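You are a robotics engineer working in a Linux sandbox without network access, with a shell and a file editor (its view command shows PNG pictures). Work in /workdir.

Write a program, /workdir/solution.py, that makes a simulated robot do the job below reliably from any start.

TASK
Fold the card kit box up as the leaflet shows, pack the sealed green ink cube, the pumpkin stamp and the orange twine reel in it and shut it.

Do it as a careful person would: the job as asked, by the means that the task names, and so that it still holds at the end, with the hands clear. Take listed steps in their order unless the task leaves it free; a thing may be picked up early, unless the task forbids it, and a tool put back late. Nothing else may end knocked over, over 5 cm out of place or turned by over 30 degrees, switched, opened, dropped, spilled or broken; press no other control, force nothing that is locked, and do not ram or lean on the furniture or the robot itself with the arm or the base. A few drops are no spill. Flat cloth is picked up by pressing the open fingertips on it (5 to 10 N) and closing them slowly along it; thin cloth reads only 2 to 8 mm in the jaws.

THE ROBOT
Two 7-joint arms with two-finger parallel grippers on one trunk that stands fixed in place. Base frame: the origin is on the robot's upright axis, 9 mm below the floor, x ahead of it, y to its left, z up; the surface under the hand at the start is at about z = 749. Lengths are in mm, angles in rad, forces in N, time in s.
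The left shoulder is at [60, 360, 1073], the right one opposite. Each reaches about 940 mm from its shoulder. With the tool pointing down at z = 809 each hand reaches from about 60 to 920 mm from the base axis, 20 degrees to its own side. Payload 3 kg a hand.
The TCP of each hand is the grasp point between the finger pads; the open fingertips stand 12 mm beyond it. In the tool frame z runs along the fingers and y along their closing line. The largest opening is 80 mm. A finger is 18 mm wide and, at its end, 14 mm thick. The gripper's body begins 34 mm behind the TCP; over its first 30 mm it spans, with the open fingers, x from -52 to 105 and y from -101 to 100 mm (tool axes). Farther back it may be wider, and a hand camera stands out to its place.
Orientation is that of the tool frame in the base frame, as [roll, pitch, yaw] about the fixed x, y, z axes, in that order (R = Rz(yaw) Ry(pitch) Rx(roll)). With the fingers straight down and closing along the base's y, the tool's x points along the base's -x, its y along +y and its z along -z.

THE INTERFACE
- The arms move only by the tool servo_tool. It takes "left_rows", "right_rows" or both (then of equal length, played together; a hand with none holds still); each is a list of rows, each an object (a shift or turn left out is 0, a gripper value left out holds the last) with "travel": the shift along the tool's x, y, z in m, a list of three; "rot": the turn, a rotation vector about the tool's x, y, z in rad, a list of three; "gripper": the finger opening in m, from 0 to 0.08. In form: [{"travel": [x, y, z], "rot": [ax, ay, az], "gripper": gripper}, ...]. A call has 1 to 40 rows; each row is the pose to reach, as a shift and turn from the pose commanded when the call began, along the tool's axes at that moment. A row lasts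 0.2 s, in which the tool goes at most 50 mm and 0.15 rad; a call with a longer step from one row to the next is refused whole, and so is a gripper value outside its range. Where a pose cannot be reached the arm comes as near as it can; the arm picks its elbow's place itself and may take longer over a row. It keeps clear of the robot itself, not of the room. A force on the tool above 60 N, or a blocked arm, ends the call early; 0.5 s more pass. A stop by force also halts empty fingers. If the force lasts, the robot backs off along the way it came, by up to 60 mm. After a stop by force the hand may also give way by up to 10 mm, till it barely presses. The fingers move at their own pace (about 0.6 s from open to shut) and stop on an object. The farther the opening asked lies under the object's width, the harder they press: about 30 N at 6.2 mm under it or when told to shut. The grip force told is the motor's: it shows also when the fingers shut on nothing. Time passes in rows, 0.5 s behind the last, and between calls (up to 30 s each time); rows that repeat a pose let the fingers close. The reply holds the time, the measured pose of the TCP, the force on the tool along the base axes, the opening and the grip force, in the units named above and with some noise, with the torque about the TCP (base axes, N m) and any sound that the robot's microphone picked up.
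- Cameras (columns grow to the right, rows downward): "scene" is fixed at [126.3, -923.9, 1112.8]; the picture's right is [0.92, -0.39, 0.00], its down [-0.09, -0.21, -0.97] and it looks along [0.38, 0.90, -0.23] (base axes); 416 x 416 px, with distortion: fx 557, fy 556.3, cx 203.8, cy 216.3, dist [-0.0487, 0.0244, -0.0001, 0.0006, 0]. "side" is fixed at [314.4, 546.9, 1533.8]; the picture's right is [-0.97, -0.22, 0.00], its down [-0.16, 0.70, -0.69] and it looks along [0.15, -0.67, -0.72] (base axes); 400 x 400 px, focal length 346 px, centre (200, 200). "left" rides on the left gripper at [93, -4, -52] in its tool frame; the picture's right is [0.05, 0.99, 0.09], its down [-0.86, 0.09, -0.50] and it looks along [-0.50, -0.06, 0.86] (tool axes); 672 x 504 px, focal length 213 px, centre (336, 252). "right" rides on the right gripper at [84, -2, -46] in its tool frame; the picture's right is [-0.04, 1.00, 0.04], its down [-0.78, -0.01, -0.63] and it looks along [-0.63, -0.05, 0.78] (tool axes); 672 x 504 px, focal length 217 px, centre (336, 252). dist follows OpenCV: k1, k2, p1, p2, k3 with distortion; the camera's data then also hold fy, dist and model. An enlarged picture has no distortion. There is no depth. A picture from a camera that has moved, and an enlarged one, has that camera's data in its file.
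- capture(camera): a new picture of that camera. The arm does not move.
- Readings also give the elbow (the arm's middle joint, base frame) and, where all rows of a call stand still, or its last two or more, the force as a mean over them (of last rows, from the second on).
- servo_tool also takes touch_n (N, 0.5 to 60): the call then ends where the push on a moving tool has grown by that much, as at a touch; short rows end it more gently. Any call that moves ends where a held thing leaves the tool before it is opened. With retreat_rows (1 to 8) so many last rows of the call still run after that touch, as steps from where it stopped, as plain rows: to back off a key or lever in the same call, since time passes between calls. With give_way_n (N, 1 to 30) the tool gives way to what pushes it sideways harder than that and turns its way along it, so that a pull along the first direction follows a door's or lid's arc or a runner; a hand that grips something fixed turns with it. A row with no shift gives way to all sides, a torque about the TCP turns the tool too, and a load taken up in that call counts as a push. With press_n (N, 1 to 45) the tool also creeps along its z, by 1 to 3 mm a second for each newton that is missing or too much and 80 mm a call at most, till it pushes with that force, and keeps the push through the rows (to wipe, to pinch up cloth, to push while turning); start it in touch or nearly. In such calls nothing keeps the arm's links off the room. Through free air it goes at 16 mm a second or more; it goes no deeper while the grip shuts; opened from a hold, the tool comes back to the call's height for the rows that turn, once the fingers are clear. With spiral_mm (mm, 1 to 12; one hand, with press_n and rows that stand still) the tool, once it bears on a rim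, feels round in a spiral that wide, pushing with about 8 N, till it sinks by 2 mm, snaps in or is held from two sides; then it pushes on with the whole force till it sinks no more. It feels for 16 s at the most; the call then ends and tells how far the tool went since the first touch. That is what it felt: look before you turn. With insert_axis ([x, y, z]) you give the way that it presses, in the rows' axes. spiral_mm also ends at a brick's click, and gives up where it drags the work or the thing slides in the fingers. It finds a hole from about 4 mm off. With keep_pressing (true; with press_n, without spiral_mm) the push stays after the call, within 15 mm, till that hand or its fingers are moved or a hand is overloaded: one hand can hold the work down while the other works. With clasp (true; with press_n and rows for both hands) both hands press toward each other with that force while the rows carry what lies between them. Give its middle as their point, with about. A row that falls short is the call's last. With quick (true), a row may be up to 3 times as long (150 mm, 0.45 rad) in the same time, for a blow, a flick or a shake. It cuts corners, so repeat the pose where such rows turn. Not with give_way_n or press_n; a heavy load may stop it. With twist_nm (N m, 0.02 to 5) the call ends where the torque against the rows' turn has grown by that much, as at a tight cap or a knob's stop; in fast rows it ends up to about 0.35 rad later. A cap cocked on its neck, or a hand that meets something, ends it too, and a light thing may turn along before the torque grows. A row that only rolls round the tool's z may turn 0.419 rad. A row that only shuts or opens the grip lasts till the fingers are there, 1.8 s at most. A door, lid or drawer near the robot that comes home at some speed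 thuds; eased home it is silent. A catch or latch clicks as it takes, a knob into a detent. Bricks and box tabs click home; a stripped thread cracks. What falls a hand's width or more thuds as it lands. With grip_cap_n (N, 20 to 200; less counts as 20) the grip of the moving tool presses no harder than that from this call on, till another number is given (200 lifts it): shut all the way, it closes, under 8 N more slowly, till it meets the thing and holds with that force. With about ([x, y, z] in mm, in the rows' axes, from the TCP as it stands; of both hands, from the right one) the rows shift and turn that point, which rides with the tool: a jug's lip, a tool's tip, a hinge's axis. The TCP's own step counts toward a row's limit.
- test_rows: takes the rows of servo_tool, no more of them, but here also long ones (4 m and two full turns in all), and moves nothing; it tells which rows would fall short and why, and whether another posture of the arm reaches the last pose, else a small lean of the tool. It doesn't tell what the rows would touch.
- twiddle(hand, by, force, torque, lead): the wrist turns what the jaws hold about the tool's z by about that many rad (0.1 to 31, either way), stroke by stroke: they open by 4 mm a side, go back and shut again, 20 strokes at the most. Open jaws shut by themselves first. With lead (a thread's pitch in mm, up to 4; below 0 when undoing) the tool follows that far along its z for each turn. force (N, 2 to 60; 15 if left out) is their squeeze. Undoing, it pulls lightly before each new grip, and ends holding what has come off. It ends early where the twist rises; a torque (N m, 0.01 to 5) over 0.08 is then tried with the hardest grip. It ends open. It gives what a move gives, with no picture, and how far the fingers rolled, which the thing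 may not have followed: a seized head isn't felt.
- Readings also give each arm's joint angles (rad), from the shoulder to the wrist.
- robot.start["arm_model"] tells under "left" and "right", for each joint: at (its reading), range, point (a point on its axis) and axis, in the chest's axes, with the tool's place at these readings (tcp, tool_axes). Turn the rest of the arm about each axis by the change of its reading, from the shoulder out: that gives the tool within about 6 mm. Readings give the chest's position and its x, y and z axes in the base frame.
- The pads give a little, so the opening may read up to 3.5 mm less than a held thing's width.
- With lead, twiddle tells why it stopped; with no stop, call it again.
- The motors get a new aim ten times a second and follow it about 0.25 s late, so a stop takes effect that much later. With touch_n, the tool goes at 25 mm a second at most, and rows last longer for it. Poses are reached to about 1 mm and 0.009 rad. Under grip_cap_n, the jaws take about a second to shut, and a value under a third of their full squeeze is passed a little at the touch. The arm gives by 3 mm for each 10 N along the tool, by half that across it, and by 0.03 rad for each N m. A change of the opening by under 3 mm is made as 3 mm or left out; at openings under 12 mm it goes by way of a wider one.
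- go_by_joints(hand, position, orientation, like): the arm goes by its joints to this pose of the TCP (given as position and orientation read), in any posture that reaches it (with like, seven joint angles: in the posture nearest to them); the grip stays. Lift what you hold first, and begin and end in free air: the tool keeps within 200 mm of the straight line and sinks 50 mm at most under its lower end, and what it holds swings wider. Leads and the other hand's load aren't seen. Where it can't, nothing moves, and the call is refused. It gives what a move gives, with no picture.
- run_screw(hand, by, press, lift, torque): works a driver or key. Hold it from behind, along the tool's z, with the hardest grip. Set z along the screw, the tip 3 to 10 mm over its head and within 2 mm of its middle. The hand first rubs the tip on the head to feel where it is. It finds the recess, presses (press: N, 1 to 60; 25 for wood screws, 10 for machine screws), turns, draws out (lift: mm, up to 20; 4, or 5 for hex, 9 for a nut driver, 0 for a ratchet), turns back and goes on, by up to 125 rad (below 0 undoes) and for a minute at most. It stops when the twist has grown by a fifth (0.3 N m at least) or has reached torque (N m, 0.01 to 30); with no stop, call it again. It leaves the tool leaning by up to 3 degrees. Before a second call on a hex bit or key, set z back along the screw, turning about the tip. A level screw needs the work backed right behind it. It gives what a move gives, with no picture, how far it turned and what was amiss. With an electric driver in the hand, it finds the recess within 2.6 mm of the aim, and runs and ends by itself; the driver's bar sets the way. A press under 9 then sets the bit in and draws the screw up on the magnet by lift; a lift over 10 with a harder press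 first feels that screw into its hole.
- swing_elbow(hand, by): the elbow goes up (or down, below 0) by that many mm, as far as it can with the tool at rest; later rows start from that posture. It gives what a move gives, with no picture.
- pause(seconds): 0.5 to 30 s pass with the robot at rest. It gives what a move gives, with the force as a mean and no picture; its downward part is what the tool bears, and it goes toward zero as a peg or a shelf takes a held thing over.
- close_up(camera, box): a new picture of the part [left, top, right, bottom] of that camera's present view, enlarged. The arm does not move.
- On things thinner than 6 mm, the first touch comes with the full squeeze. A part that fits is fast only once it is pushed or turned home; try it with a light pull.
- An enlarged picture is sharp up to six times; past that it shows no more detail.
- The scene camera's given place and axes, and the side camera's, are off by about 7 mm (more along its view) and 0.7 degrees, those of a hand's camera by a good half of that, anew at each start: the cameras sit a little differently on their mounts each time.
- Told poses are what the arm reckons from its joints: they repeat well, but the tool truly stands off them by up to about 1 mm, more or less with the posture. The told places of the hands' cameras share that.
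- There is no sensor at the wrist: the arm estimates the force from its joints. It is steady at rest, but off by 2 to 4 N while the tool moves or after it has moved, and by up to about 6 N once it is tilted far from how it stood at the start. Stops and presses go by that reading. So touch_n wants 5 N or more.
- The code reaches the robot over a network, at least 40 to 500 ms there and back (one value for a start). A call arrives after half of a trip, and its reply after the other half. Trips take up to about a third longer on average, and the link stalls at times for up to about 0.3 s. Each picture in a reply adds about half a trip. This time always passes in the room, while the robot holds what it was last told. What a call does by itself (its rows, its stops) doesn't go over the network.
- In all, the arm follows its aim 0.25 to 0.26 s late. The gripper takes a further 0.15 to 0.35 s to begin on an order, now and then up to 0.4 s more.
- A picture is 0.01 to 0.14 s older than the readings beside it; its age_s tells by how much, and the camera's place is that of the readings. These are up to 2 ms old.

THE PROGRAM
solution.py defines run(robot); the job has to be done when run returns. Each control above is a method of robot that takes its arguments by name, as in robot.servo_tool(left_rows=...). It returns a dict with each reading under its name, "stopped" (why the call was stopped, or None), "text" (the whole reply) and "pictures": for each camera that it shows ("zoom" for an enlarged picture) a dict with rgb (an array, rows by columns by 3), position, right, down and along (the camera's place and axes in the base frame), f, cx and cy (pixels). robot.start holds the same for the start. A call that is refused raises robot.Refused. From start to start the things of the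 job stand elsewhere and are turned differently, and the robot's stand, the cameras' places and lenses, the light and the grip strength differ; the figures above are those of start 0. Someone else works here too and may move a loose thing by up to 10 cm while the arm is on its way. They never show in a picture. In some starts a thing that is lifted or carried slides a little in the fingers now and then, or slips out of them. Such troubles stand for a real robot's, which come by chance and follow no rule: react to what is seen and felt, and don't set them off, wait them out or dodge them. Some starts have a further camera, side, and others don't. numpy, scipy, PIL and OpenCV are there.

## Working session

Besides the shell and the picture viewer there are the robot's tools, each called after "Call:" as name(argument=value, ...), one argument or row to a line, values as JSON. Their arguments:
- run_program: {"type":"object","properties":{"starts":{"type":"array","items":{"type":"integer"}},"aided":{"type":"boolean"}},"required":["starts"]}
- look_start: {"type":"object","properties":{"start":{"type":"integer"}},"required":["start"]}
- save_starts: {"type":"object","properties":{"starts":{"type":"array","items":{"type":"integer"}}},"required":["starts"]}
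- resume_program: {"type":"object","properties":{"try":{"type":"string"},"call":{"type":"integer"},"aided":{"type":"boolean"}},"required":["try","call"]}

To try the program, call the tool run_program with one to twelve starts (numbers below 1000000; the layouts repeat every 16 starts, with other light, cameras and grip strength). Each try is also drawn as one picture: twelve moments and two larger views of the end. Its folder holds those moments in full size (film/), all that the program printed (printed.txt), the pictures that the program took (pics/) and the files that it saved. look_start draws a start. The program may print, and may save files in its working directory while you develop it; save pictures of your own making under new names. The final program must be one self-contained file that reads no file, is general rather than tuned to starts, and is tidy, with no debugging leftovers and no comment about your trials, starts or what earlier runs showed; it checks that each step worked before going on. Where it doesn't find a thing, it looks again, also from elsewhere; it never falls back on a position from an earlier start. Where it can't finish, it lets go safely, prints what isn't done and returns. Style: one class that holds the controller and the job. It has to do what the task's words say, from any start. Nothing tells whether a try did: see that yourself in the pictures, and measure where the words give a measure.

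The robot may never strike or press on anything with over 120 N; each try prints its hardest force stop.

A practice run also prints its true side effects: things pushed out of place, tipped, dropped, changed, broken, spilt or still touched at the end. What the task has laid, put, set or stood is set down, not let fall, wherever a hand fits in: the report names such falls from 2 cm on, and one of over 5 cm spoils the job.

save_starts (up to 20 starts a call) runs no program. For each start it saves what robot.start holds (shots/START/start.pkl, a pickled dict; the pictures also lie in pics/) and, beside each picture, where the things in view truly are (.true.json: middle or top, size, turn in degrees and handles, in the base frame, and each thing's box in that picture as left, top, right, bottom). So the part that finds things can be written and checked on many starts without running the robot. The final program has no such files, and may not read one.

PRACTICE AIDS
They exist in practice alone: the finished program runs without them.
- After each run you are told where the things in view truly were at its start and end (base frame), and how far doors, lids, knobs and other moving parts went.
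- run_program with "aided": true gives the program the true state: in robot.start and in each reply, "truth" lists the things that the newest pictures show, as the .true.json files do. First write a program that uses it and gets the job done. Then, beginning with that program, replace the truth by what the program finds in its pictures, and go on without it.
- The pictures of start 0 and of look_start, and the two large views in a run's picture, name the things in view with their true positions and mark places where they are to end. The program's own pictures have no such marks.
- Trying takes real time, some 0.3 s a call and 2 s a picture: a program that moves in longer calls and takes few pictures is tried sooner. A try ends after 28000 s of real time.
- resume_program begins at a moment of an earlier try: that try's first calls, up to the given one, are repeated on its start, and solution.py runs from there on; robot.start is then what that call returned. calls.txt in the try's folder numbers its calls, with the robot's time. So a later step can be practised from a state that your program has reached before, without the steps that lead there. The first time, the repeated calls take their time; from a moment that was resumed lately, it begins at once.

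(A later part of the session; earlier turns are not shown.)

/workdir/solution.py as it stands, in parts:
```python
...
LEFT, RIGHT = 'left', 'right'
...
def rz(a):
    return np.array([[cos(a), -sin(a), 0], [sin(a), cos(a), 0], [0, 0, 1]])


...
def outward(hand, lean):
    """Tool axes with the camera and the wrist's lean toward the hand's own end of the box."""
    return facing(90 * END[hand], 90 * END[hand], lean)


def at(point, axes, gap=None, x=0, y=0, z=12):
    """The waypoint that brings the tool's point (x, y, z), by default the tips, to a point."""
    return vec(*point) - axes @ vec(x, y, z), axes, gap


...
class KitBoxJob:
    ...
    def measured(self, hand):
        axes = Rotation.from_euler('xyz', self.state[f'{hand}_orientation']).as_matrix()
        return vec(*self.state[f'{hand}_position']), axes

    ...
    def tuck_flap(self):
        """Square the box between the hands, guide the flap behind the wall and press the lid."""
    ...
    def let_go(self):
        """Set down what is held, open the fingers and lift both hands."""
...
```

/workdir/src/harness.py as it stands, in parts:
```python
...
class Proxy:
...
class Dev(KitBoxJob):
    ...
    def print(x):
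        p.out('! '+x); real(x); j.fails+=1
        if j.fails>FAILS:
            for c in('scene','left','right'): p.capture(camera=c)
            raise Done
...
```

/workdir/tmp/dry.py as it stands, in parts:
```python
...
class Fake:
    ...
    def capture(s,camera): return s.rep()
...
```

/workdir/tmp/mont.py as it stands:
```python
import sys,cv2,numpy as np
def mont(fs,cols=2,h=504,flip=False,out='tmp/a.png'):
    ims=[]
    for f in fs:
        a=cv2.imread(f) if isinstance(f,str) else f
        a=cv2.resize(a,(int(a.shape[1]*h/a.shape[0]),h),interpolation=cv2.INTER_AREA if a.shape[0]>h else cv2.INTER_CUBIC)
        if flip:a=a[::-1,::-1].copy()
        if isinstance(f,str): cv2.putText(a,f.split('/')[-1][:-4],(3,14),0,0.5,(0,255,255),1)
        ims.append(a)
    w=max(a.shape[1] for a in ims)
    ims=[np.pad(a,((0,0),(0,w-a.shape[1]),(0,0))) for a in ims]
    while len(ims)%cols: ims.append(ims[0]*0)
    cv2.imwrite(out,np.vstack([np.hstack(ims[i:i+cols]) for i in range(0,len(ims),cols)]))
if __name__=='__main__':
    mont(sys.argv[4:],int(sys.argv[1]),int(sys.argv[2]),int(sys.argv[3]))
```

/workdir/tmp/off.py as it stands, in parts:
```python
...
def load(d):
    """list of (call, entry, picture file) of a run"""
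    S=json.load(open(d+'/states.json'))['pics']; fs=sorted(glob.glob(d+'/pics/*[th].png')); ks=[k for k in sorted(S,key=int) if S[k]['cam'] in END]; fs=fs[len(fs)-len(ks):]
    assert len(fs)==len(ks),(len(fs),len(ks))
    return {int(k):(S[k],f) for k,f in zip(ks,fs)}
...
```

```bash
cd /workdir && cat mk src/harness.py tmp/off.py tmp/ed.py; cat src/5pack.py
```

```text
#!/usr/bin/env python3
"""mk final | mk [last=N] [fails=N] [from=RUN_startS:STEP]"""
import sys,glob,json,subprocess
a=dict(x.partition('=')[::2] for x in sys.argv[1:])
s=''.join(open(f).read() for f in sorted(glob.glob('/workdir/src/[0-8]*.py')))
if 'final' not in a:
    res,first=None,0
    if 'from' in a:
        r,first=a['from'].split(':'); res=json.load(open(f'/workdir/runs/{r}/states.json'))['steps'][first]; print('resume',r,'call',res[0])
    s+=open('/workdir/src/harness.py').read()+f"FIRST,LAST,FAILS={first},{a.get('last',99)},{a.get('fails',1)}\nRESUME={res!r}\n"
open('/workdir/solution.py','w').write(s); compile(s,'s','exec')
subprocess.run('python3 /workdir/tmp/dry.py 2>&1 | tail -14',shell=True)


# ---- development harness
import sys,json,pickle,base64,traceback,time
np.set_printoptions(precision=1,suppress=True,linewidth=250)
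SH={'right side':'Rs','left side':'Ls','right front ear':'Rfe','left front ear':'Lfe','right back ear':'Rbe','left back ear':'Lbe','front wall':'fw','wall top':'wt','inner wall':'iw','back wall':'bw','lid':'lid','right lid wing':'Rw','left lid wing':'Lw','lid flap':'fl'}
MINE={k:k.replace('right','far').replace('left','near').replace('lid ','') for k in SH}
class Done(BaseException): pass
class Proxy:
    def __init__(s,r): s.r=r; s.start=r.start; s.Refused=r.Refused; s.n=0; s.T={}; s.last={}; s.f=open('log.txt','w'); s.st={}; s.el=0; s.see(r.start)
    def see(s,r):
        for t in r.get('truth') or []: s.T[t['name']]=t
        s.fresh={t['name'] for t in r.get('truth') or []}
    def out(s,o): s.f.write(' '.join(o.replace('[ ','[').split()).replace(' ]',']')+'\n'); s.f.flush()
    def ang(s):
        o=[]
        for k,n in SH.items():
            t=s.T.get('card kit box '+k)
            if t and abs(t['now']-s.last.get(n,0))>1.5: o.append(f"{n}={t['now']:.0f}"); s.last[n]=t['now']
        for k in('card kit box','sealed green ink cube','pumpkin stamp','orange twine reel','kit goods tray','kit box leaflet'):
            t=s.T.get(k)
            if t:
                b=np.r_[t['centre'],t['yaw'],t['tilt']]
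                if abs(b-s.last.get(k,0)).max()>1.5: o.append(k.split()[-1]+str(b.astype(int))); s.last[k]=b
        return '| '+' '.join(o)
    def __getattr__(s,name):
        def call(**k):
            st=[f for f in traceback.extract_stack()[:-1] if hasattr(KitBoxJob,f.name) and f.name not in('go','move','play','run','attempt','snap')]
            tag=f'{st[-1].name}:{st[-1].lineno}' if st else '-'
            try: r=getattr(s.r,name)(**k)
            except s.Refused as e: s.out(f'! refused {tag} {e}'); raise
            s.n+=1; s.see(r); j=s.job
            if name=='capture':
                s.st[s.n]=dict(state={a:b for a,b in j.state.items() if a.startswith(('left_','right_'))},job=j.dump(),T=dict(s.T),tag=tag,cam=k['camera'],pos=list(r['pictures'][k['camera']]['position'])); return r
            old=j.state; j.state=r; o=f'{s.n} {tag}'
            for h in END:
                if h+'_rows' in k or k.get('hand')==h: o+=f" {h[0]}{j.pose(h,1)[0]} F{np.round(j.force(h)).astype(int)} g{j.gap(h)} w{r[h+'_joint angles'][4]:.1f}"
                elif np.linalg.norm(j.force(h))>8: o+=f" H{np.linalg.norm(j.force(h)):.0f}"
            j.state=old; s.el=max(s.el,r['left_elbow'][1])
            s.out(o+' '+s.ang())
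            for l in r['text'].split('\n'):
                if not l.startswith(('stops so','t:','left_','right_','chest','left joints','right joints','truth')) and 'was asked' not in l: s.out('! '+l[:170])
            return r
        return call
class Dev(KitBoxJob):
    def dump(s): return base64.b64encode(pickle.dumps({k:v for k,v in s.__dict__.items() if k not in('robot','state','saved')})).decode()
    def check(s,tag):
        T=s.robot.T; t=T.get('card kit box'); o=f'~ {tag} q{s.q:.2f}'
        o+=f" err{vec(*s.origin[:2],s.yaw)-(*t['centre'][:2],t['yaw'])}"+'?'*('card kit box' not in s.robot.fresh) if t else f' at{s.origin} {s.yaw:.1f}'
        for k,n in SH.items():
            t=T.get('card kit box '+k); a=s.folds[MINE[k]]
            if t and abs(a-t['now'])>5: o+=f" {n}={a:.0f}/{t['now']:.0f}"+'?'*(t['name'] not in s.robot.fresh)
            elif not t and a and MINE[k] not in s.locked: o+=f' {n}={a:.0f}'
        s.robot.out(o)
    def fit(s,*a,**k): r=super().fit(*a,**k); s.q=r[1]; return r
    def locate(s,*a,**k):
        try: super().locate(*a,**k)
        finally: s.check('locate')
    def calibrate(s,v): q=super().calibrate(v); s.check(f'calib z{s.origin[2]:.1f} {s.mount[LEFT]} {s.mount[RIGHT]}'); return q
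    def plan_pushes(s,g):
        for p in super().plan_pushes(g): s.robot.out(f'~ plan {g} {p[0]} {p[1]}'); yield p
    def search_goods(s,v):
        g=super().search_goods(v)
        for n,x in g.items():
            t=[t for k,t in s.robot.T.items() if k.endswith(n)]
            s.robot.out(f"~ {n} {x} {t[0]['centre'] if t else ''}")
        return g
    def fit_good(s,n,st,sp,v):
        r=super().fit_good(n,st,sp,v)
        if len(v)==1: s.robot.out(f'~ fit q{r[1]:.2f} {r[0]-st[0]}')
        return r
    def steps(s): return super().steps()[FIRST:]
    def attempt(s,pn,step,*a):
        i=[x[2:] for x in KitBoxJob.steps(s)].index((step,*a)); s.saved[i]=(s.robot.n,s.dump(),dict(s.robot.T))
        s.robot.out(f"# {i} {step.__name__}{a} call {s.robot.n} t{s.state['t']:.0f} elbow{s.robot.el:.0f}"); s.robot.el=0
        if i>LAST: raise Done
        s.fails=0; return super().attempt(pn,step,*a)
def run(robot):
    global print
    p=Proxy(robot); p.job=j=Dev(p); j.saved={}; real=print
    def print(x):
        p.out('! '+x); real(x); j.fails+=1
        if j.fails>FAILS:
            for c in('scene','left','right'): p.capture(camera=c)
            raise Done
    if RESUME: p.n=RESUME[0]; j.__dict__.update(pickle.loads(base64.b64decode(RESUME[1]))); p.T={**RESUME[2],**p.T}
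    try: j.run()
    except Done: pass
    finally: p.out(f"# end t{j.state['t']:.0f} elbow{p.el:.0f}"); json.dump(dict(steps=j.saved,pics=p.st),open('states.json','w'))
"""offline use of the vision code on saved pictures"""
import sys,pickle,time; sys.path.insert(0,'/workdir/tmp'); from ld import *
from mont import mont
exec(''.join(open(f).read() for f in sorted(glob.glob('/workdir/src/[0-8]*.py'))))
np.set_printoptions(precision=2,suppress=True,linewidth=200)
class FR:
    def __init__(s): s.start=pickle.load(open('/workdir/shots/1/start.pkl','rb'))
    def capture(s,camera): return {'pictures':{camera:s.p}}
def mkjob(): return KitBoxJob(FR())
def view(j,f,S=None):
    h='left' if 'left' in f else 'right'; j.robot.p=p=pic(f)
    if S is not None:
        def err(z):
            R=Rotation.from_euler('xyz',z['st'][h+'_orientation']).as_matrix(); return np.linalg.norm(z['st'][h+'_position']+R@[88,0,-48]-p['position'])+.01*abs(z['n']-int(f.split('/')[-1][:3]))
        j.state=dict(j.state,**min(S.values(),key=err)['st'])
    v=j.snap(h); v['rgb']=p['rgb']; return v
def overlay(j,v,solids):
    m=j.silhouette([j.project(v,s) for s in solids],v['warm'].shape); im=np.clip(v['rgb']/j.white[v['hand']]*1.2,0,255).astype('u1')
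    im[np.isnan(v['warm'])]//=np.array([2,2,1],'u1'); im[m>cv2.erode(m,None)]=(0,255,0); return im[:,:,::-1].copy()
import base64
def load(d):
    """list of (call, entry, picture file) of a run"""
    S=json.load(open(d+'/states.json'))['pics']; fs=sorted(glob.glob(d+'/pics/*[th].png')); ks=[k for k in sorted(S,key=int) if S[k]['cam'] in END]; fs=fs[len(fs)-len(ks):]
    assert len(fs)==len(ks),(len(fs),len(ks))
    return {int(k):(S[k],f) for k,f in zip(ks,fs)}
def jobat(P,n,cls=None):
    """job as it was at capture n; its captures replay the saved pictures from there"""
    j=(cls or KitBoxJob)(FR()); e=P[n][0]; j.__dict__.update(pickle.loads(base64.b64decode(e['job']))); j.state=dict(j.state,**e['state']); j.T=P.get(n+1,P[n])[0]['T']
    pics={P[k][0]['cam']:pic(P[k][1]) for k in(n+1,n) if k in P}; j.pics=pics
    j.robot.capture=lambda camera:{'pictures':{camera:pics[camera]}}
    return j
def show(j): return [overlay(j,dict(j.snap(h),rgb=j.pics[h]['rgb']),j.box_solids()) for h in END if h in j.pics]
import glob
def rep(a,b,n=1):
    fs=[f for f in glob.glob('/workdir/src/*.py') if a in open(f).read()]
    c=sum(open(f).read().count(a) for f in fs)
    assert c==n,(c,a[:80])
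    for f in fs: s=open(f).read(); open(f,'w').write(s.replace(a,b))
def method(name,text):
    import re
    for f in glob.glob('/workdir/src/[0-8]*.py'):
        s=open(f).read(); m=re.search(r'^    def '+name+r'\(.*?(?=^    (?:def |@|# ---)|^\S|\Z)',s,re.S|re.M)
        if m: open(f,'w').write(s[:m.start()]+(text.strip('\n')+'\n\n' if text else '')+s[m.end():]); return
    raise KeyError(name)
    # ------------------------------------------------------------------ packing

    def goods_likeness(self, name, view):
        """How much each pixel looks like the named one of the goods; NaN where card confuses."""
        if name == CUBE:
            return np.clip(view['green'], 0, 1)
        box = self.silhouette([self.project(view, solid) for solid in self.box_solids()],
                              view['warm'].shape)
        return np.where(cv2.dilate(box, np.ones((9, 9))), np.float32('nan'),
                        np.clip((view['warm'] - 0.45) / 0.45, 0, 1))

    @staticmethod
    def vivid(name, view):
        """Where a view shows a thing's green or orange, which stand out even from the card."""
        return np.float32(view['green'] > 0.5 if name == CUBE else view['warm'] > 2.15)

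    def good_solid(self, name, values):
        """A thing's points for its x, y, yaw, length, width, height and the height of its foot."""
        x, y, yaw, length, width, height, foot = values
        unit = BLOCK if name != REEL else DRUM if height < width else DRUM[:, (0, 2, 1)]
        middle = x, y, self.origin[2] + foot + height / 2
        return unit * (length, width, height) @ rz(yaw).T + middle

    def fit_good(self, name, starts, spread, views):
        """The best fit of a thing to the views, from any of the starts, and its quality."""
        def draw(values, view):
            return [self.project(view, self.good_solid(name, values))]

        images = [self.goods_likeness(name, view) for view in views]
        return max((self.fit(draw, start, spread, views, images, (10, 8, 6, 4, 3, 3))
                    for start in starts), key=lambda result: result[1])

    def fit_any_face(self, name, spot, views):
        """Fit a thing upright or, if that fits badly, lying on another face."""
        foot = 4 * (self.room('tray', complex(*spot)) == 0)
        values, quality = None, -1
        for face in FACES[name]:
            if quality < 0.85:
                starts = [vec(*spot, yaw, *face, foot) for yaw in range(0, 180, 30)]
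                other = self.fit_good(name, starts, (10, 10, 40, 2, 2, 2, 0.5), views)
                if other[1] > quality + 0.04:
                    values, quality = other
        return values, quality

    def search_goods(self, views):
        """The goods that lie outside the box, by name, each with the values for good_solid."""
        warm = np.nan_to_num(self.plan_view(views, 'warm', 25))
        colours = {CUBE: 2, STAMP: 1 + (warm > 2), REEL: 1 + (warm > 1.05)}
        likely = ((self.clearance['tall'] > 12) * (self.clearance['rim'] > 12)
                  * np.maximum(1 - self.clearance['tray'] / 300, 0.7))
        found = {}
        for name in [name for name in colours if name not in self.packed]:
            for view in views:
                view['goods'] = self.goods_likeness(name, view)
            goods = np.nan_to_num(self.plan_view(views, 'goods', 25))
            score = cv2.GaussianBlur(goods * colours[name], (0, 0), 1.8)
            score *= likely * (cv2.blur(goods, (17, 17)) < 0.65)
            while name not in found and score.max() > 0.55:
                spot = GRID[np.unravel_index(score.argmax(), score.shape)]
                score *= np.linalg.norm(GRID - spot, axis=2) > 32
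                values, quality = self.fit_any_face(name, spot, views)
                if quality > 0.68:
                    found[name] = values
                    likely = likely * (np.linalg.norm(GRID - values[:2], axis=2) > 32)
        return found

    def look_round(self, spot, height, azimuths):
        views = []
        for azimuth in azimuths:
            self.hover(RIGHT, spot, height, azimuth, 80)
            views.append(self.snap(RIGHT))
        return views

    def find_goods(self, name):
        """Look over the tray, then round it; look closely at a thing that may have tumbled."""
        tray, box = complex(*self.tray[:2]), complex(*self.origin[:2])
        for spot, height in ((tray, 165), (box - 110j, 190), (tray + 90, 260)):
            goods = self.search_goods(self.look_round(spot, height, (270, 180)))
            if name in goods and name in self.tried:
                spot = complex(*goods[name][:2])
                goods.update({other: values for other, values in
                              self.search_goods(self.look_round(spot, 90, (180, 270, 350))).items()
                              if other == name})
            if name in goods:
                return goods
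        raise RuntimeError(f'the {name} was not found')

    def search_box(self, name):
        """The spot u + iv in the box where a thing's own colour shows, or None."""
        view = self.snap(RIGHT)
        u, v = np.meshgrid(np.arange(-60, 61, 2), np.arange(-52, 51, 2))
        level = self.origin + np.dstack([u, v, np.full(u.shape, 24)]) @ rz(self.yaw).T
        spots = (u + 1j * v)[self.sample(self.vivid(name, view), self.project(view, level)) > 0.5]
        for other in self.packed.values():
            spots = spots[abs(spots - other) > 24]
        return spots.mean() if len(spots) > 25 else None

    def choose_grip(self, name, goods):
        """The hand's turn against a thing and the width to grip, with room for the fingers."""
        x, y, yaw, length, width, height, _ = goods[name]
        centre = x, y, self.origin[2]
        solid = self.good_solid(name, goods[name]) - centre
        walls = prism(rectangle(-79, 79, -69, 69), 0, 45, 30) @ rz(self.yaw).T + self.origin
        things = np.vstack([walls] + [self.good_solid(other, values)
                                      for other, values in goods.items() if other != name]) - centre
        fingers = 23 + np.clip(0.7 * (things[:, 2] - 25), 0, 13)
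        grips = []
        for turn in range(0, 360, 15):
            azimuth = 260 + wrap(yaw + turn - 260)
            span = np.ptp(solid @ rz(azimuth)[:, 1])
            along, across, _ = abs(things @ rz(azimuth)).T
            room = min(np.maximum(along - 10, across - span / 2 - fingers).min(), 3)
            body = complex(x, y) + np.exp(1j * np.radians(azimuth)) * np.array([105, 100j, -100j])
            askew = turn % 90 > 0 and (name != REEL or height > width)
            if 135 < azimuth < 375:
                grips.append((4 * room + min(self.room('tall', body).min(), 25) - span - 8 * askew
                              - abs(azimuth - 240) / 30, turn, span))
        return max(grips)[1:]

    def pick(self, name):
        """Grip one of the goods; gives its span, and its values counted from the fingertips."""
        goods = self.find_goods(name)
        self.tried.add(name)
        turn, span = self.choose_grip(name, goods)
        values = goods[name]
        self.hover(RIGHT, complex(*values[:2]), 55, 260 + wrap(values[2] + turn - 260), 80)
        values, quality = self.fit_good(name, [values], (4, 4, 6, 0.1, 0.1, 0.1, 0.1),
                                        [self.snap(RIGHT)])
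        if quality < 0.4:
            raise RuntimeError(f'the {name} is no longer where it was seen')
        x, y, azimuth = values[0], values[1], values[2] + turn
        tips = prism(rectangle(-9, 9, -span / 2 - 23, span / 2 + 23), 0, 0) @ rz(azimuth).T
        off_rim = (abs((tips + (x, y, 0) - self.tray) @ rz(self.tray[2]))[:, :2] - (54, 116)).max(1)
        height = 8 if off_rim.max() < -11 or off_rim.min() > 11 else 13.5
        self.go(RIGHT, self.over(x, y, 50, azimuth, min(span + 18, 80)), rest=2)
        if self.go(RIGHT, self.over(x, y, height, azimuth), speed=25, touch_n=7):
            self.go(RIGHT, self.shifted(RIGHT, dz=1.5))
        if self.tip_height() > 17:
            raise RuntimeError(f'a finger met something beside the {name}')
        self.go(RIGHT, self.shifted(RIGHT, gap=0), rest=3, grip_cap_n=22)
        if not 15 < self.gap(RIGHT) < span + 7:
            raise RuntimeError(f'the {name} is not between the fingers')
        return span, vec(0, 0, -90 * round(turn / 90), *values[3:6], values[6] - self.tip_height())

    def tip_height(self):
        return self.pose(RIGHT)[0][2] - 12

    def in_hand(self, held, slide=0):
        """The values for good_solid of a held thing that has slid down so far."""
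        return held + (*self.aim[RIGHT][0][:2], self.azimuth(RIGHT), 0, 0, 0,
                       self.tip_height() - slide)

    def bring(self, name, u, v, height, azimuth):
        """Raise or lower the fingertips to a height and take what they hold over a spot."""
        x, y, _ = self.origin + rz(self.yaw) @ (u, v, 0)
        self.go(RIGHT, self.shifted(RIGHT, dz=height - self.tip_height()), speed=100)
        if self.gap(RIGHT) > 15:
            self.hover(RIGHT, complex(x, y), height, azimuth + self.yaw)
        if self.gap(RIGHT) <= 15:
            raise RuntimeError(f'the {name} slipped out of the fingers')

    def free_place(self, name):
        """A thing's own place in the box or, if another lies too near it, the roomiest one."""
        def room(place):
            u, v, azimuths = place
            jaws = complex(u, v) + np.exp(1j * np.radians(azimuths[0] + 90)) * vec(-20, 0, 20)
            return min([38] + [abs(jaws - other).min() for other in self.packed.values()])

        u, v, azimuths = max([PLACES[name], *PLACES.values()], key=room)
        return u, v, min(azimuths, key=lambda azimuth: abs(azimuth - self.azimuth(RIGHT)))

    def cross_wall(self, name, held, u, v, azimuth):
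        """See how low a held thing hangs, and take it just over the front wall to its place."""
        self.bring(name, u, -125, 47 - held[6], azimuth)
        seen, quality = self.fit_good(name, [self.in_hand(held, slide) for slide in (0, 5, 10, 15)],
                                      (2, 2, 5, 0.1, 0.1, 0.1, 4), [self.snap(RIGHT)])
        slid = quality < 0.6 or seen[6] < self.in_hand(held, 3.5)[6]
        for _ in range(3):
            self.bring(name, u, v, 51 + (held[5] if slid else -held[6]), azimuth)
            self.locate()
            if np.linalg.norm(self.pose(RIGHT)[0][:2] - (u, v)) < 6:
                return
            slid = True
        raise RuntimeError('the box does not stay in its place')

    def set_down(self, name, held, span, u, v, azimuth):
        """Stand a thing on the floor, and slide the open fingers down it in case it clings."""
        def point(height):
            return at((u, v, CARD + height), facing(azimuth))

        self.go(RIGHT, point(held[5] + 8), speed=80)
        landed = self.go(RIGHT, point(-held[6] - 8), speed=20, touch_n=7)
        if not landed or self.gap(RIGHT) <= 15:
            raise RuntimeError(f'the {name} was not set on the floor of the box')
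        self.go(RIGHT, self.shifted(RIGHT, gap=min(self.gap(RIGHT) + 3, span) + 12), rest=3)
        for _ in range(3):
            self.go(RIGHT, point(2), speed=20)
            self.go(RIGHT, point(70), speed=100)
            view = self.snap(RIGHT)
            outline = self.project(view, self.good_solid(name, self.in_hand(held)))
            between = self.silhouette([outline], view['warm'].shape) > 0
            if self.vivid(name, view)[between].mean() < 0.08:
                return
        raise RuntimeError(f'the {name} clings to a finger')

    def pack(self, name):
        """Put one of the goods in the box, unless it has slipped into it on an earlier go."""
        spot = self.search_box(name) if name in self.tried else None
        if spot is None and name not in self.packed:
            span, held = self.pick(name)
            u, v, azimuth = self.free_place(name)
            self.cross_wall(name, held, u, v, azimuth)
            self.set_down(name, held, span, u, v, azimuth)
            spot = complex(u, v)
        self.packed.setdefault(name, spot)
        self.stand_by()
```

```bash
cd /workdir && sed -n 470,497p runs/090_start143/calls.txt | tr '\n' ';'; echo; for n in 527_left 528_right 538_left 539_right 552_left 553_right 565_left 566_right 574_left 575_right 580_left 581_right; do python3 -c "
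import json;d=json.load(open('runs/090_start143/pics/$n.json'));print('$n',{k:v for k,v in d.items() if k in('position','along','t','age_s')})"; done; ls runs/090_start143/film; cat tmp/ld.py; grep -n "def carry_box" -A48 src/4fold.py; grep -n "def hold_wall" -A22 src/*.py; grep -n "def on_lid" -A14 src/*.py
```

```text
470 785.7 s servo_tool;471 785.8 s capture;472 785.9 s capture;473 787.1 s servo_tool;474 789.7 s servo_tool;475 791.5 s servo_tool;476 792.5 s servo_tool;477 793.9 s servo_tool;478 794.0 s capture;479 797.0 s servo_tool;480 797.1 s capture;481 797.2 s capture;482 798.6 s servo_tool;483 799.4 s servo_tool;484 801.1 s servo_tool;485 802.1 s servo_tool;486 804.2 s servo_tool;487 806.2 s servo_tool;488 809.0 s servo_tool;489 810.2 s servo_tool;490 812.8 s servo_tool;491 812.8 s capture;492 813.0 s capture;493 815.3 s servo_tool;494 817.7 s servo_tool;495 819.8 s servo_tool;496 821.4 s servo_tool;497 822.5 s servo_tool;
527_left {'position': [522.4, 452.3, 958.2], 'along': [0.0271, -0.5462, -0.8372], 'age_s': 0.11}
528_right {'position': [517.4, -40.9, 921.9], 'along': [-0.0576, 0.6622, -0.7471], 'age_s': 0.124}
538_left {'position': [584.8, 214.6, 839.0], 'along': [0.3394, -0.8363, -0.4306], 'age_s': 0.127}
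539_right {'position': [299.0, -56.5, 895.4], 'along': [0.4547, 0.3874, -0.802], 'age_s': 0.132}
552_left {'position': [536.7, 454.2, 958.3], 'along': [0.0039, -0.5477, -0.8366], 'age_s': 0.118}
553_right {'position': [509.2, -37.9, 922.0], 'along': [-0.0258, 0.6629, -0.7483], 'age_s': 0.133}
565_left {'position': [592.4, 450.6, 958.5], 'along': [-0.0887, -0.5371, -0.8388], 'age_s': 0.125}
566_right {'position': [486.2, -24.6, 926.4], 'along': [0.0737, 0.6507, -0.7558], 'age_s': 0.13}
574_left {'position': [520.3, 456.4, 957.4], 'along': [0.0361, -0.5461, -0.8369], 'age_s': 0.126}
575_right {'position': [521.5, -37.1, 921.8], 'along': [-0.062, 0.6639, -0.7453], 'age_s': 0.107}
580_left {'position': [520.1, 457.3, 957.7], 'along': [0.0352, -0.5461, -0.8369], 'age_s': 0.117}
581_right {'position': [522.4, -36.5, 922.0], 'along': [-0.0689, 0.6633, -0.7452], 'age_s': 0.121}
00_0s.png
01_51s.png
02_97s.png
03_123s.png
04_156s.png
05_223s.png
06_281s.png
07_390s.png
08_484s.png
09_599s.png
10_823s.png
11_900s.png
import json,glob,cv2,numpy as np
def pic(f):
    p={k:(np.array(v) if isinstance(v,list) else v) for k,v in json.load(open(f[:-4]+'.json')).items()}; p['rgb']=cv2.imread(f)[:,:,::-1].copy(); p['file']=f; return p
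def proj(p,X):
    d=np.asarray(X,float)-p['position']; z=d@p['along']; return np.stack([p['cx']+p['f']*(d@p['right'])/z,p['cy']+p['f']*(d@p['down'])/z],-1)
def truth(d):
    S=json.load(open(d+'/states.json')); return S[max(S,key=int)]['T']
199:    def carry_box(self):
200-        """If the box is off its work place, slide it there by its front wall."""
201-        def astride(z, gap):
202-            return at((0, -63, z), facing(360), gap)
203-
204-        goal = self.work_place()
205-        if self.misplacement(complex(*self.origin[:2]), np.radians(self.yaw), goal) < 9:
206-            return
207-        self.go(RIGHT, astride(70, 40), astride(22, 40))
208-        self.go(RIGHT, astride(22, 0), rest=3, grip_cap_n=20)
209-        if self.gap(RIGHT) < 6:
210-            raise RuntimeError('the front wall is not between the fingers')
211-        self.origin[:2], self.yaw = (goal.real, goal.imag), 0
212-        self.go(RIGHT, self.shifted(RIGHT, dz=1), astride(23, 0), astride(22, 0), speed=100)
213-        self.go(RIGHT, astride(22, 40), rest=3)
214-        self.go(RIGHT, astride(70, 40))
215-        self.stand_by()
216-
217-    def tuck_back_ears(self):
218-        """Bend the back ears far over, so that they rest square and clear of the back wall."""
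219-        def point(angle):
220-            return at((k * (75 - 44 * sin(angle)), 63.5 + 44 * cos(angle) + 9 * sin(angle), 24),
221-                      axes)
222-
223-        axes = outward(LEFT, 10)
224-        self.carry_box()
225-        self.hold_wall(28)
226-        for k in SIDE:
227-            self.go(LEFT, at((70 * k, 115, 70), axes, 0), at((70 * k, 115, 24), axes))
228-            self.go(LEFT, *map(point, (70, 90, 110, 130, 145)), speed=60, rest=5)
229-            self.go(LEFT, point(110), point(80), at((30 * k, 95, 70), axes))
230-        self.release(RIGHT)
231-        self.stand_by({'far back ear': 88, 'near back ear': 88})
232-        for k in SIDE:
233-            self.require(f'{SIDE[k]} back ear', 72)
234-
235-    def crease_back_wall(self):
236-        """Pry the lid's flap up as a handle, and lead the back wall upright and down again."""
237-        def point(w, z, gap=74, lean=None):
238-            if lean is None:
239-                lean = 4.5 if w > 39 else min(4.5, 5.3 - 0.82 * z)
240-            return at((0, 230.5 + w, z), facing(180, 90, lean), gap, y=gap / 2)
241-
242-        def held(angle, gap=0):
243-            return at((0, give + 66 + 164.5 * cos(angle), 20.5 + 164.5 * sin(angle)), facing(180),
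244-                      gap)
245-
246-        self.hold_wall(36)
247-        self.travel(LEFT, point(42, 90), roll=-0.75)
src/4fold.py:9:    def hold_wall(self, newtons, lean=18):
src/4fold.py-10-        """Pin the box to the table with the right hand on top of its front wall."""
src/4fold.py-11-        axes = outward(RIGHT, lean)
src/4fold.py-12-        self.go(RIGHT, at((0, -68, 75), axes, 70, x=-3))
src/4fold.py-13-        self.press(RIGHT, at((0, -68, 44.5), axes, x=-2.5), newtons)
src/4fold.py-14-
src/4fold.py-15-    @staticmethod
src/4fold.py-16-    def arc(point, centre, radius, lift, angles):
src/4fold.py-17-        return [point(centre + radius * cos(a), lift + radius * sin(a)) for a in angles]
src/4fold.py-18-
src/4fold.py-19-    def pry(self, hand, point, length, angle, newtons=16):
src/4fold.py-20-        """Lift a panel that lies at a low angle by a pad's friction on its edge.
src/4fold.py-21-
src/4fold.py-22-        point(w, z) puts the pad's lower corner w from the crease.  A short lift leaves the edge
src/4fold.py-23-        higher on the pad for the full one, after which the pad ends low before the raised edge.
src/4fold.py-24-        Gives how far the crease gave way to the push.
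src/4fold.py-25-        """
src/4fold.py-26-        self.go(hand, point(length + 7, 60), speed=240)
src/4fold.py-27-        away = point(length + 8, 0)[0] - point(length + 7, 0)[0]
src/4fold.py-28-        rise, give = max(-0.3 * away @ self.inward(hand), 0), 0
src/4fold.py-29-        for sink in (0.3, 1, 1.7) if angle < 15 else ():
src/4fold.py-30-            self.go(hand, point(length + 7, 8))
src/4fold.py-31-            height = self.feel(hand, point(length + 7, 0)) - sink
src/4fold.py:304:    def on_lid(wall, lid, d, lean):
src/4fold.py-305-        """The left fingertips on the lid's outside, d from its crease, at the given folds."""
src/4fold.py-306-        slope = wall + lid
src/4fold.py-307-        off = 1.5 + max(0, 17.5 * sin(slope + lean - 180))
src/4fold.py-308-        return at((0, 66 + 41 * cos(wall) + d * cos(slope) + off * sin(slope),
src/4fold.py-309-                   1.5 + 41 * sin(wall) + d * sin(slope) - off * cos(slope)),
src/4fold.py-310-                  outward(LEFT, lean), 70, x=-8.75)
src/4fold.py-311-
src/4fold.py-312-    def raise_lid(self):
src/4fold.py-313-        """Push the lid up from behind till the back wall stands, and let it rest open."""
src/4fold.py-314-        def point(angle, radius, lean):
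src/4fold.py-315-            return at((0, 66 + radius * cos(angle), 1.5 + radius * sin(angle)),
src/4fold.py-316-                      outward(LEFT, lean), 70, x=-8.75)
src/4fold.py-317-
src/4fold.py-318-        self.hold_wall(34)
```

```bash
cd /workdir && cat runs/088_start136/printed.txt; ls runs/088_start136/pics | grep png | tail -24 | tr '\n' ' '; tail -100 runs/088_start136/calls.txt | awk '{printf "%s%s ", $1, substr($4,1,1)}'; echo; grep -h "shut:" runs/08[0-9]_*/printed.txt runs/09*/printed.txt | sort | uniq -c
```

```text
shut: a wing came down on a wall
shut: the flap came down on the front wall
shut: the box does not look as it should
The box is folded, packed and shut.
485_left.png 486_right.png 497_left.png 498_right.png 509_left.png 510_right.png 515_left.png 516_right.png 522_left.png 523_right.png 535_left.png 536_right.png 543_left.png 544_right.png 555_left.png 556_right.png 565_left.png 566_right.png 577_left.png 578_right.png 591_left.png 592_right.png 607_left.png 608_right.png 458s 459s 460s 461c 462c 463s 464s 465s 466s 467c 468c 469s 470s 471s 472s 473c 474c 475s 476s 477s 478s 479s 480s 481s 482s 483s 484s 485s 486c 487c 488s 489s 490s 491s 492s 493s 494c 495c 496s 497s 498s 499s 500s 501s 502s 503s 504s 505c 506c 507s 508s 509s 510s 511s 512s 513s 514s 515c 516c 517s 518s 519s 520s 521s 522s 523s 524s 525s 526c 527c 528s 529s 530s 531s 532s 533s 534s 535s 536s 537s 538s 539g 540c 541c 542s 543s 544s 545s 546s 547s 548s 549s 550s 551s 552s 553s 554s 555s 556c 557c 
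      1 shut: a wing came down on a wall
      8 shut: the box does not look as it should
      2 shut: the flap came down on the front wall
      1 shut: the front wall is not between the fingers
      1 shut: the lid sprang open again
```

```bash
cd /workdir/tmp && python3 -c "
from mont import mont
d='/workdir/runs/090_start143/pics/'
n=['552_left','553_right','565_left','566_right']
mont([d+k+'.png' for k in n],2,504,out='/workdir/tmp/a.png')
d='/workdir/runs/088_start136/pics/'
n=['523_right','536_right','544_right','556_right','566_right','578_right','592_right','608_right']
mont([d+k+'.png' for k in n],4,300,out='/workdir/tmp/b.png')
"; cat /workdir/runs/090_start143/pics/566_right.json; echo; cat /workdir/runs/090_start143/pics/553_right.json
```

```text
{"position": [486.2, -24.6, 926.4], "right": [-0.9766, 0.2006, 0.0775], "down": [0.2021, 0.7324, 0.6502], "along": [0.0737, 0.6507, -0.7558], "f": 196.9, "cx": 336.0, "cy": 252.0, "age_s": 0.13}
{"position": [509.2, -37.9, 922.0], "right": [-0.9964, 0.0432, 0.0727], "down": [0.0805, 0.7475, 0.6594], "along": [-0.0258, 0.6629, -0.7483], "f": 196.9, "cx": 336.0, "cy": 252.0, "age_s": 0.133}
```

View /workdir/tmp/a.png

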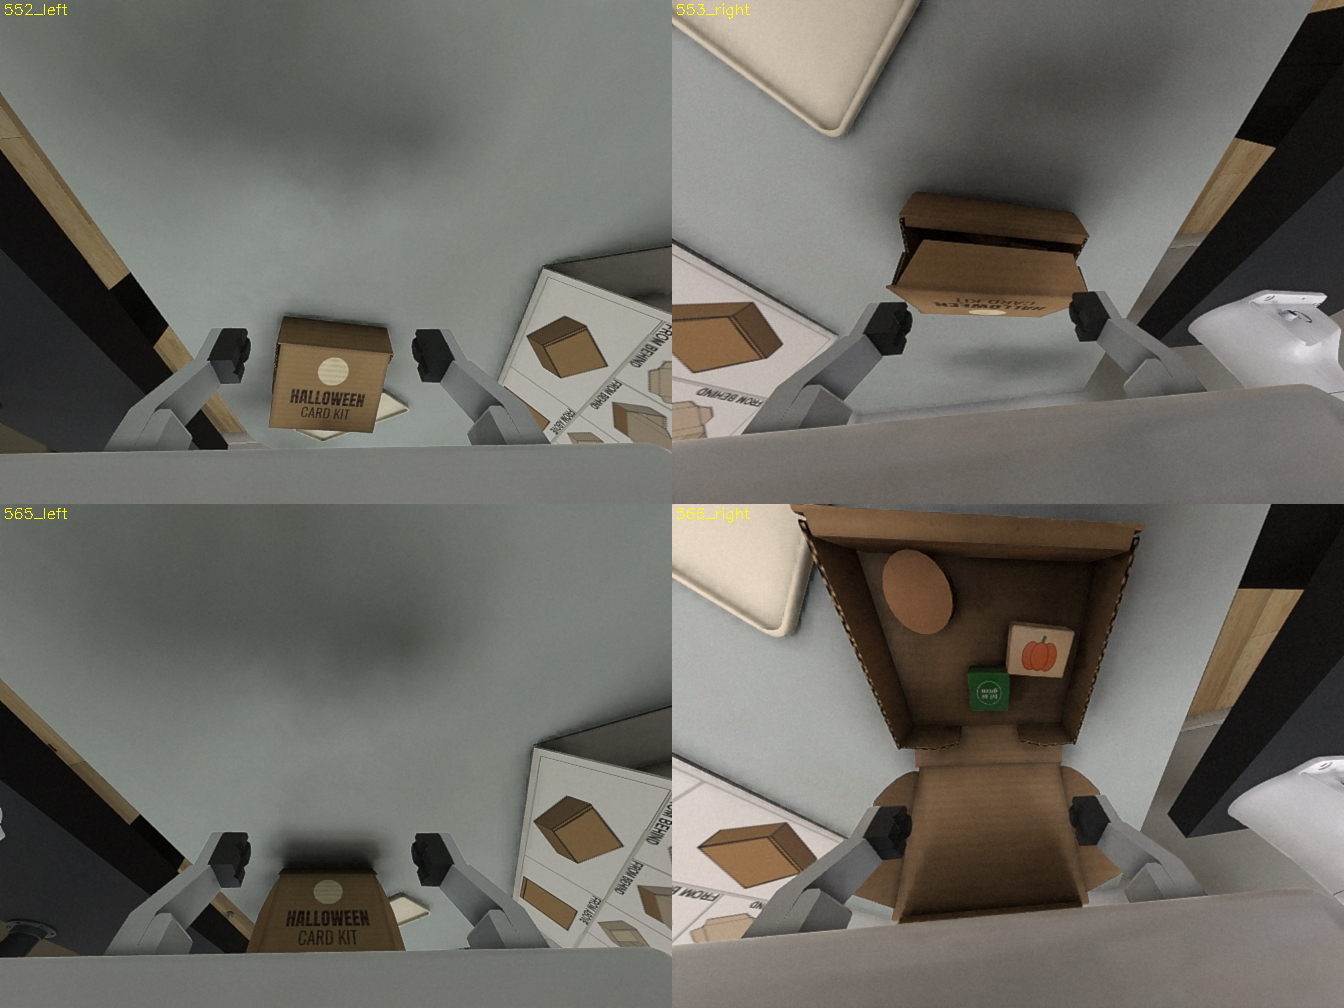

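View /workdir/tmp/b.png

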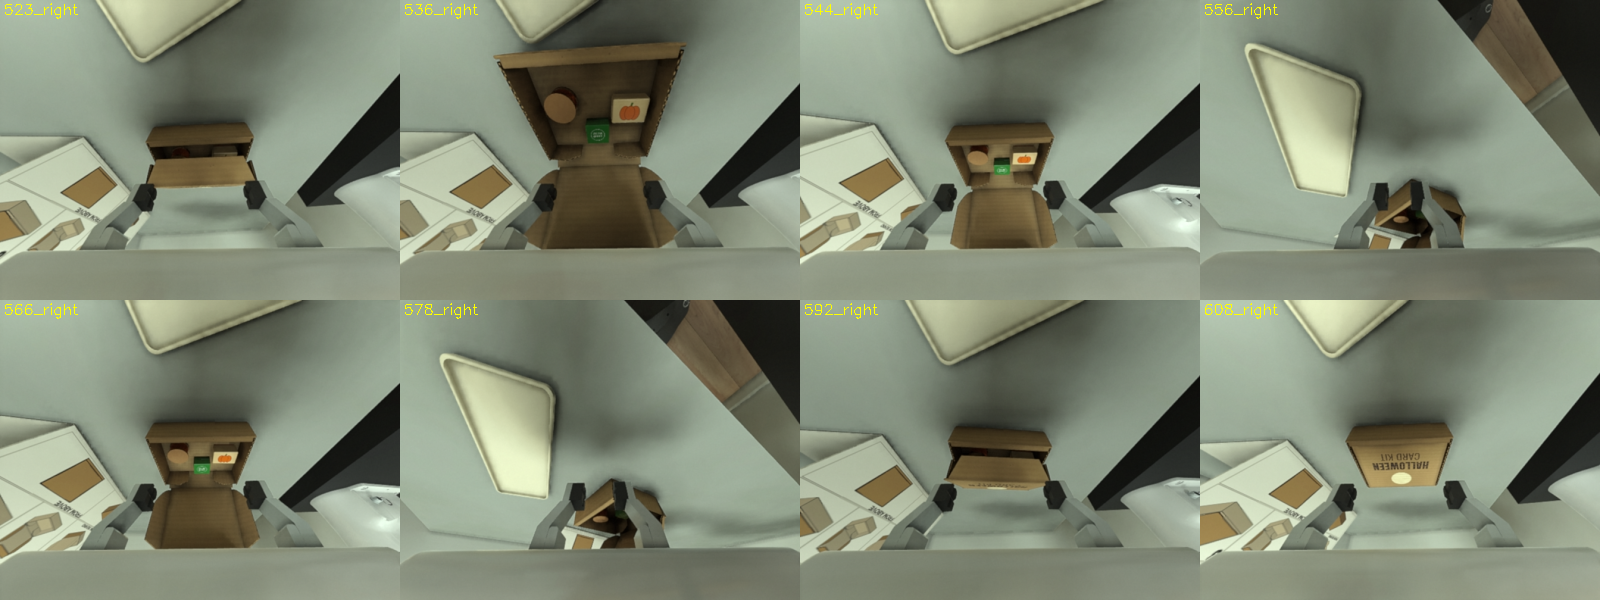

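```bash
cd /workdir && ./mk >/dev/null && cat >> solution.py <<'E'
def run(robot):
    p=Proxy(robot); p.job=j=Dev(p); j.saved={}
    pos,ax=j.measured(LEFT); j.yaw=np.degrees(np.arctan2(ax[1,0],ax[0,0]))-90
    j.origin=pos-rz(j.yaw)@at((0,235,150),outward(LEFT,0))[0]
    a,b,A,B=536.7+454.2j,509.2-37.9j,592.4+450.6j,486.2-24.6j
    r=(A-B)/(a-b); r/=abs(r); o=(A+B)/2+r*(complex(*j.origin[:2])-(a+b)/2)
    j.origin[:2]=o.real,o.imag; j.yaw+=np.degrees(np.angle(r)); j.origin-=rz(j.yaw)@(0,6,0)
    for c in('scene','left','right'): p.capture(camera=c)
    p.out(f'{j.origin} {j.yaw} '+p.ang())
    mv=j.move
    def move(*a,**k):
        r=mv(*a,**k); p.close_up(camera='scene',box=[150,170,290,310]); p.capture(camera='right'); return r
    j.move=move
    try: j.tuck_flap()
    except RuntimeError as e:
        print(e); j.let_go()
E
```

```text
(no output)
```

Call:
resume_program(
  try="090_start143",
  call=505,
  aided=true,
)

```text
start 143: the program crashed; ended at 837 s after 5 calls; force stops 0; side effects: none; picture: runs/091_start143/film.png
truly, at the start (base frame, mm): card kit box middle [494.0, 188.0, 747.0], turned -109.0 degrees; sealed green ink cube middle [606.0, -89.0, 760.0], turned -26.0 degrees; card kit box inside top [496.0, 188.0, 749.0], turned -109.0 degrees; pumpkin stamp middle [545.0, -109.0, 762.0], turned 109.0 degrees; orange twine reel middle [487.0, -180.0, 763.0], turned 60.0 degrees; kit goods tray middle [559.0, -119.0, 752.0], turned -51.0 degrees; card kit box left side middle [526.0, 280.0, 747.0], turned to 0.0 degrees (shut 90.0, open 0.0); card kit box left back ear middle [607.0, 252.0, 747.0], turned to 0.0 degrees (shut 90.0, open 0.0); card kit box left front ear middle [441.0, 309.0, 747.0], turned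 to -0.0 degrees (shut 90.0, open 0.0); card kit box left lid wing middle [685.0, 215.0, 747.0], turned to 0.0 degrees (shut 90.0, open 0.0); card kit box right back ear middle [544.0, 69.0, 747.0], turned to 0.0 degrees (shut 90.0, open 0.0); card kit box right lid wing middle [628.0, 50.0, 747.0], turned to 0.0 degrees (shut 90.0, open 0.0); card kit box back wall middle [576.0, 160.0, 747.0], turned to -0.0 degrees (shut 90.0, open 0.0); card kit box front wall middle [411.0, 217.0, 747.0], turned to -0.0 degrees (shut 90.0, open 0.0); card kit box right side middle [462.0, 96.0, 747.0], turned to 0.0 degrees (shut 90.0, open 0.0); card kit box wall top middle [389.0, 224.0, 747.0], turned to -0.0 degrees (shut 90.0, open 0.0)
truly, at the end (base frame, mm): card kit box middle [524.0, 126.0, 747.0], turned -13.0 degrees; sealed green ink cube middle [529.0, 153.0, 759.0], turned -12.0 degrees; card kit box inside top [524.0, 128.0, 749.0], turned -13.0 degrees; pumpkin stamp middle [485.0, 127.0, 761.0], turned 163.0 degrees; orange twine reel middle [559.0, 112.0, 762.0], turned 11.0 degrees; card kit box wall top middle [510.0, 64.0, 789.0], turned to 79.8 degrees (shut 90.0, open 0.0); card kit box back wall middle [539.0, 191.0, 768.0], turned to 90.6 degrees (shut 90.0, open 0.0); card kit box front wall middle [509.0, 61.0, 768.0], turned to 89.3 degrees (shut 90.0, open 0.0); card kit box inner wall middle [511.0, 68.0, 769.0], turned to 99.1 degrees (shut 90.0, open 0.0); card kit box lid flap middle [512.0, 73.0, 825.0], turned to 82.5 degrees (shut 90.0, open 0.0); card kit box left front ear middle [460.0, 76.0, 769.0], turned to 89.5 degrees (shut 90.0, open 0.0); card kit box right front ear middle [560.0, 53.0, 768.0], turned to 89.5 degrees (shut 90.0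, open 0.0); card kit box left back ear middle [486.0, 200.0, 768.0], turned to 90.0 degrees (shut 90.0, open 0.0); card kit box right back ear middle [590.0, 176.0, 768.0], turned to 90.0 degrees (shut 90.0, open 0.0); card kit box lid middle [526.0, 136.0, 813.0], turned to 65.3 degrees (shut 90.0, open 0.0); card kit box left lid wing middle [453.0, 143.0, 801.0], turned to 85.7 degrees (shut 90.0, open 0.0)
truly, parts that move: card kit box left side turns from 90 (shut) to 0 (open) degrees: 0 at the start, 0 to 118.4 on the way, 88.2 at the end; card kit box left back ear turns from 90 (shut) to 0 (open) degrees: 0 at the start, 0 to 163.2 on the way, 90 at the end; card kit box left front ear turns from 90 (shut) to 0 (open) degrees: -0 at the start, -0 to 114.3 on the way, 89.5 at the end; card kit box left lid wing turns from 90 (shut) to 0 (open) degrees: 0 at the start, 0 to 92.9 on the way, 85.7 at the end; card kit box right back ear turns from 90 (shut) to 0 (open) degrees: 0 at the start, 0 to 160.9 on the way, 90 at the end; card kit box right lid wing turns from 90 (shut) to 0 (open) degrees: 0 at the start, 0 to 97.1 on the way, 85.8 at the end; card kit box back wall turns from 90 (shut) to 0 (open) degrees: -0 at the start, -0.3 to 90.8 on the way, 90.6 at the end; card kit box front wall turns from 90 (shut) to 0 (open) degrees: -0 at the start, -0.1 to 90.8 on the way, 89.3 at the end
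Traceback (most recent call last):
  File "solution.py", line 1689, in run
    try: j.tuck_flap()
         ~~~~~~~~~~~^^
  File "solution.py", line 1489, in tuck_flap
    self.move([back(110, 80), back(80, 15)], [front(-95, 70), front(-82, 28)])
    ~~~~~~~~~^^^^^^^^^^^^^^^^^^^^^^^^^^^^^^^^^^^^^^^^^^^^^^^^^^^^^^^^^^^^^^^^^
  File "solution.py", line 1687, in move
    r=mv(*a,**k); p.close_up(camera='scene',box=[150,170,290,310]); p.capture(camera='right'); return r
                  ~~~~~~~~~~^^^^^^^^^^^^^^^^^^^^^^^^^^^^^^^^^^^^^^
  File "solution.py", line 1622, in call
    elif np.linalg.norm(j.force(h))>8: o+=f" H{np.linalg.norm(j.force(h)):.0f}"
                        ~~~~~~~^^^
  File "solution.py", line 184, in force
    return rz(-self.yaw) @ self.state[f'{hand}_wrist_force']
                           ~~~~~~~~~~^^^^^^^^^^^^^^^^^^^^^^^
KeyError: 'left_wrist_force'
```

```bash
cd /workdir && sed -i "s/p.close_up(camera='scene',box=\[150,170,290,310\])/p.see(robot.close_up(camera='scene',box=[125,170,265,310]))/" solution.py && cp solution.py tmp/probe143.py && cat runs/091_start143/log.txt
```

```text
[523.7 127.7 746.1] -12.710683199346935 | Rs=88 Ls=88 Rfe=90 Lfe=90 fw=89 wt=80 iw=99 lid=65 Rw=86 Lw=86 fl=82 box[524 126 747 -13 0] cube[529 153 759 -12 0] stamp[485 127 761 163 0] reel[559 112 762 11 0]
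4 tuck_flap:1489 l[0. 92.3 24.3] F[0 -1 1] g80.1 w-1.1 r[-0.5 -92.5 37.8] F[0 1 0] g70.5 w-1.2 | Rbe=90 Lbe=90 bw=91
```

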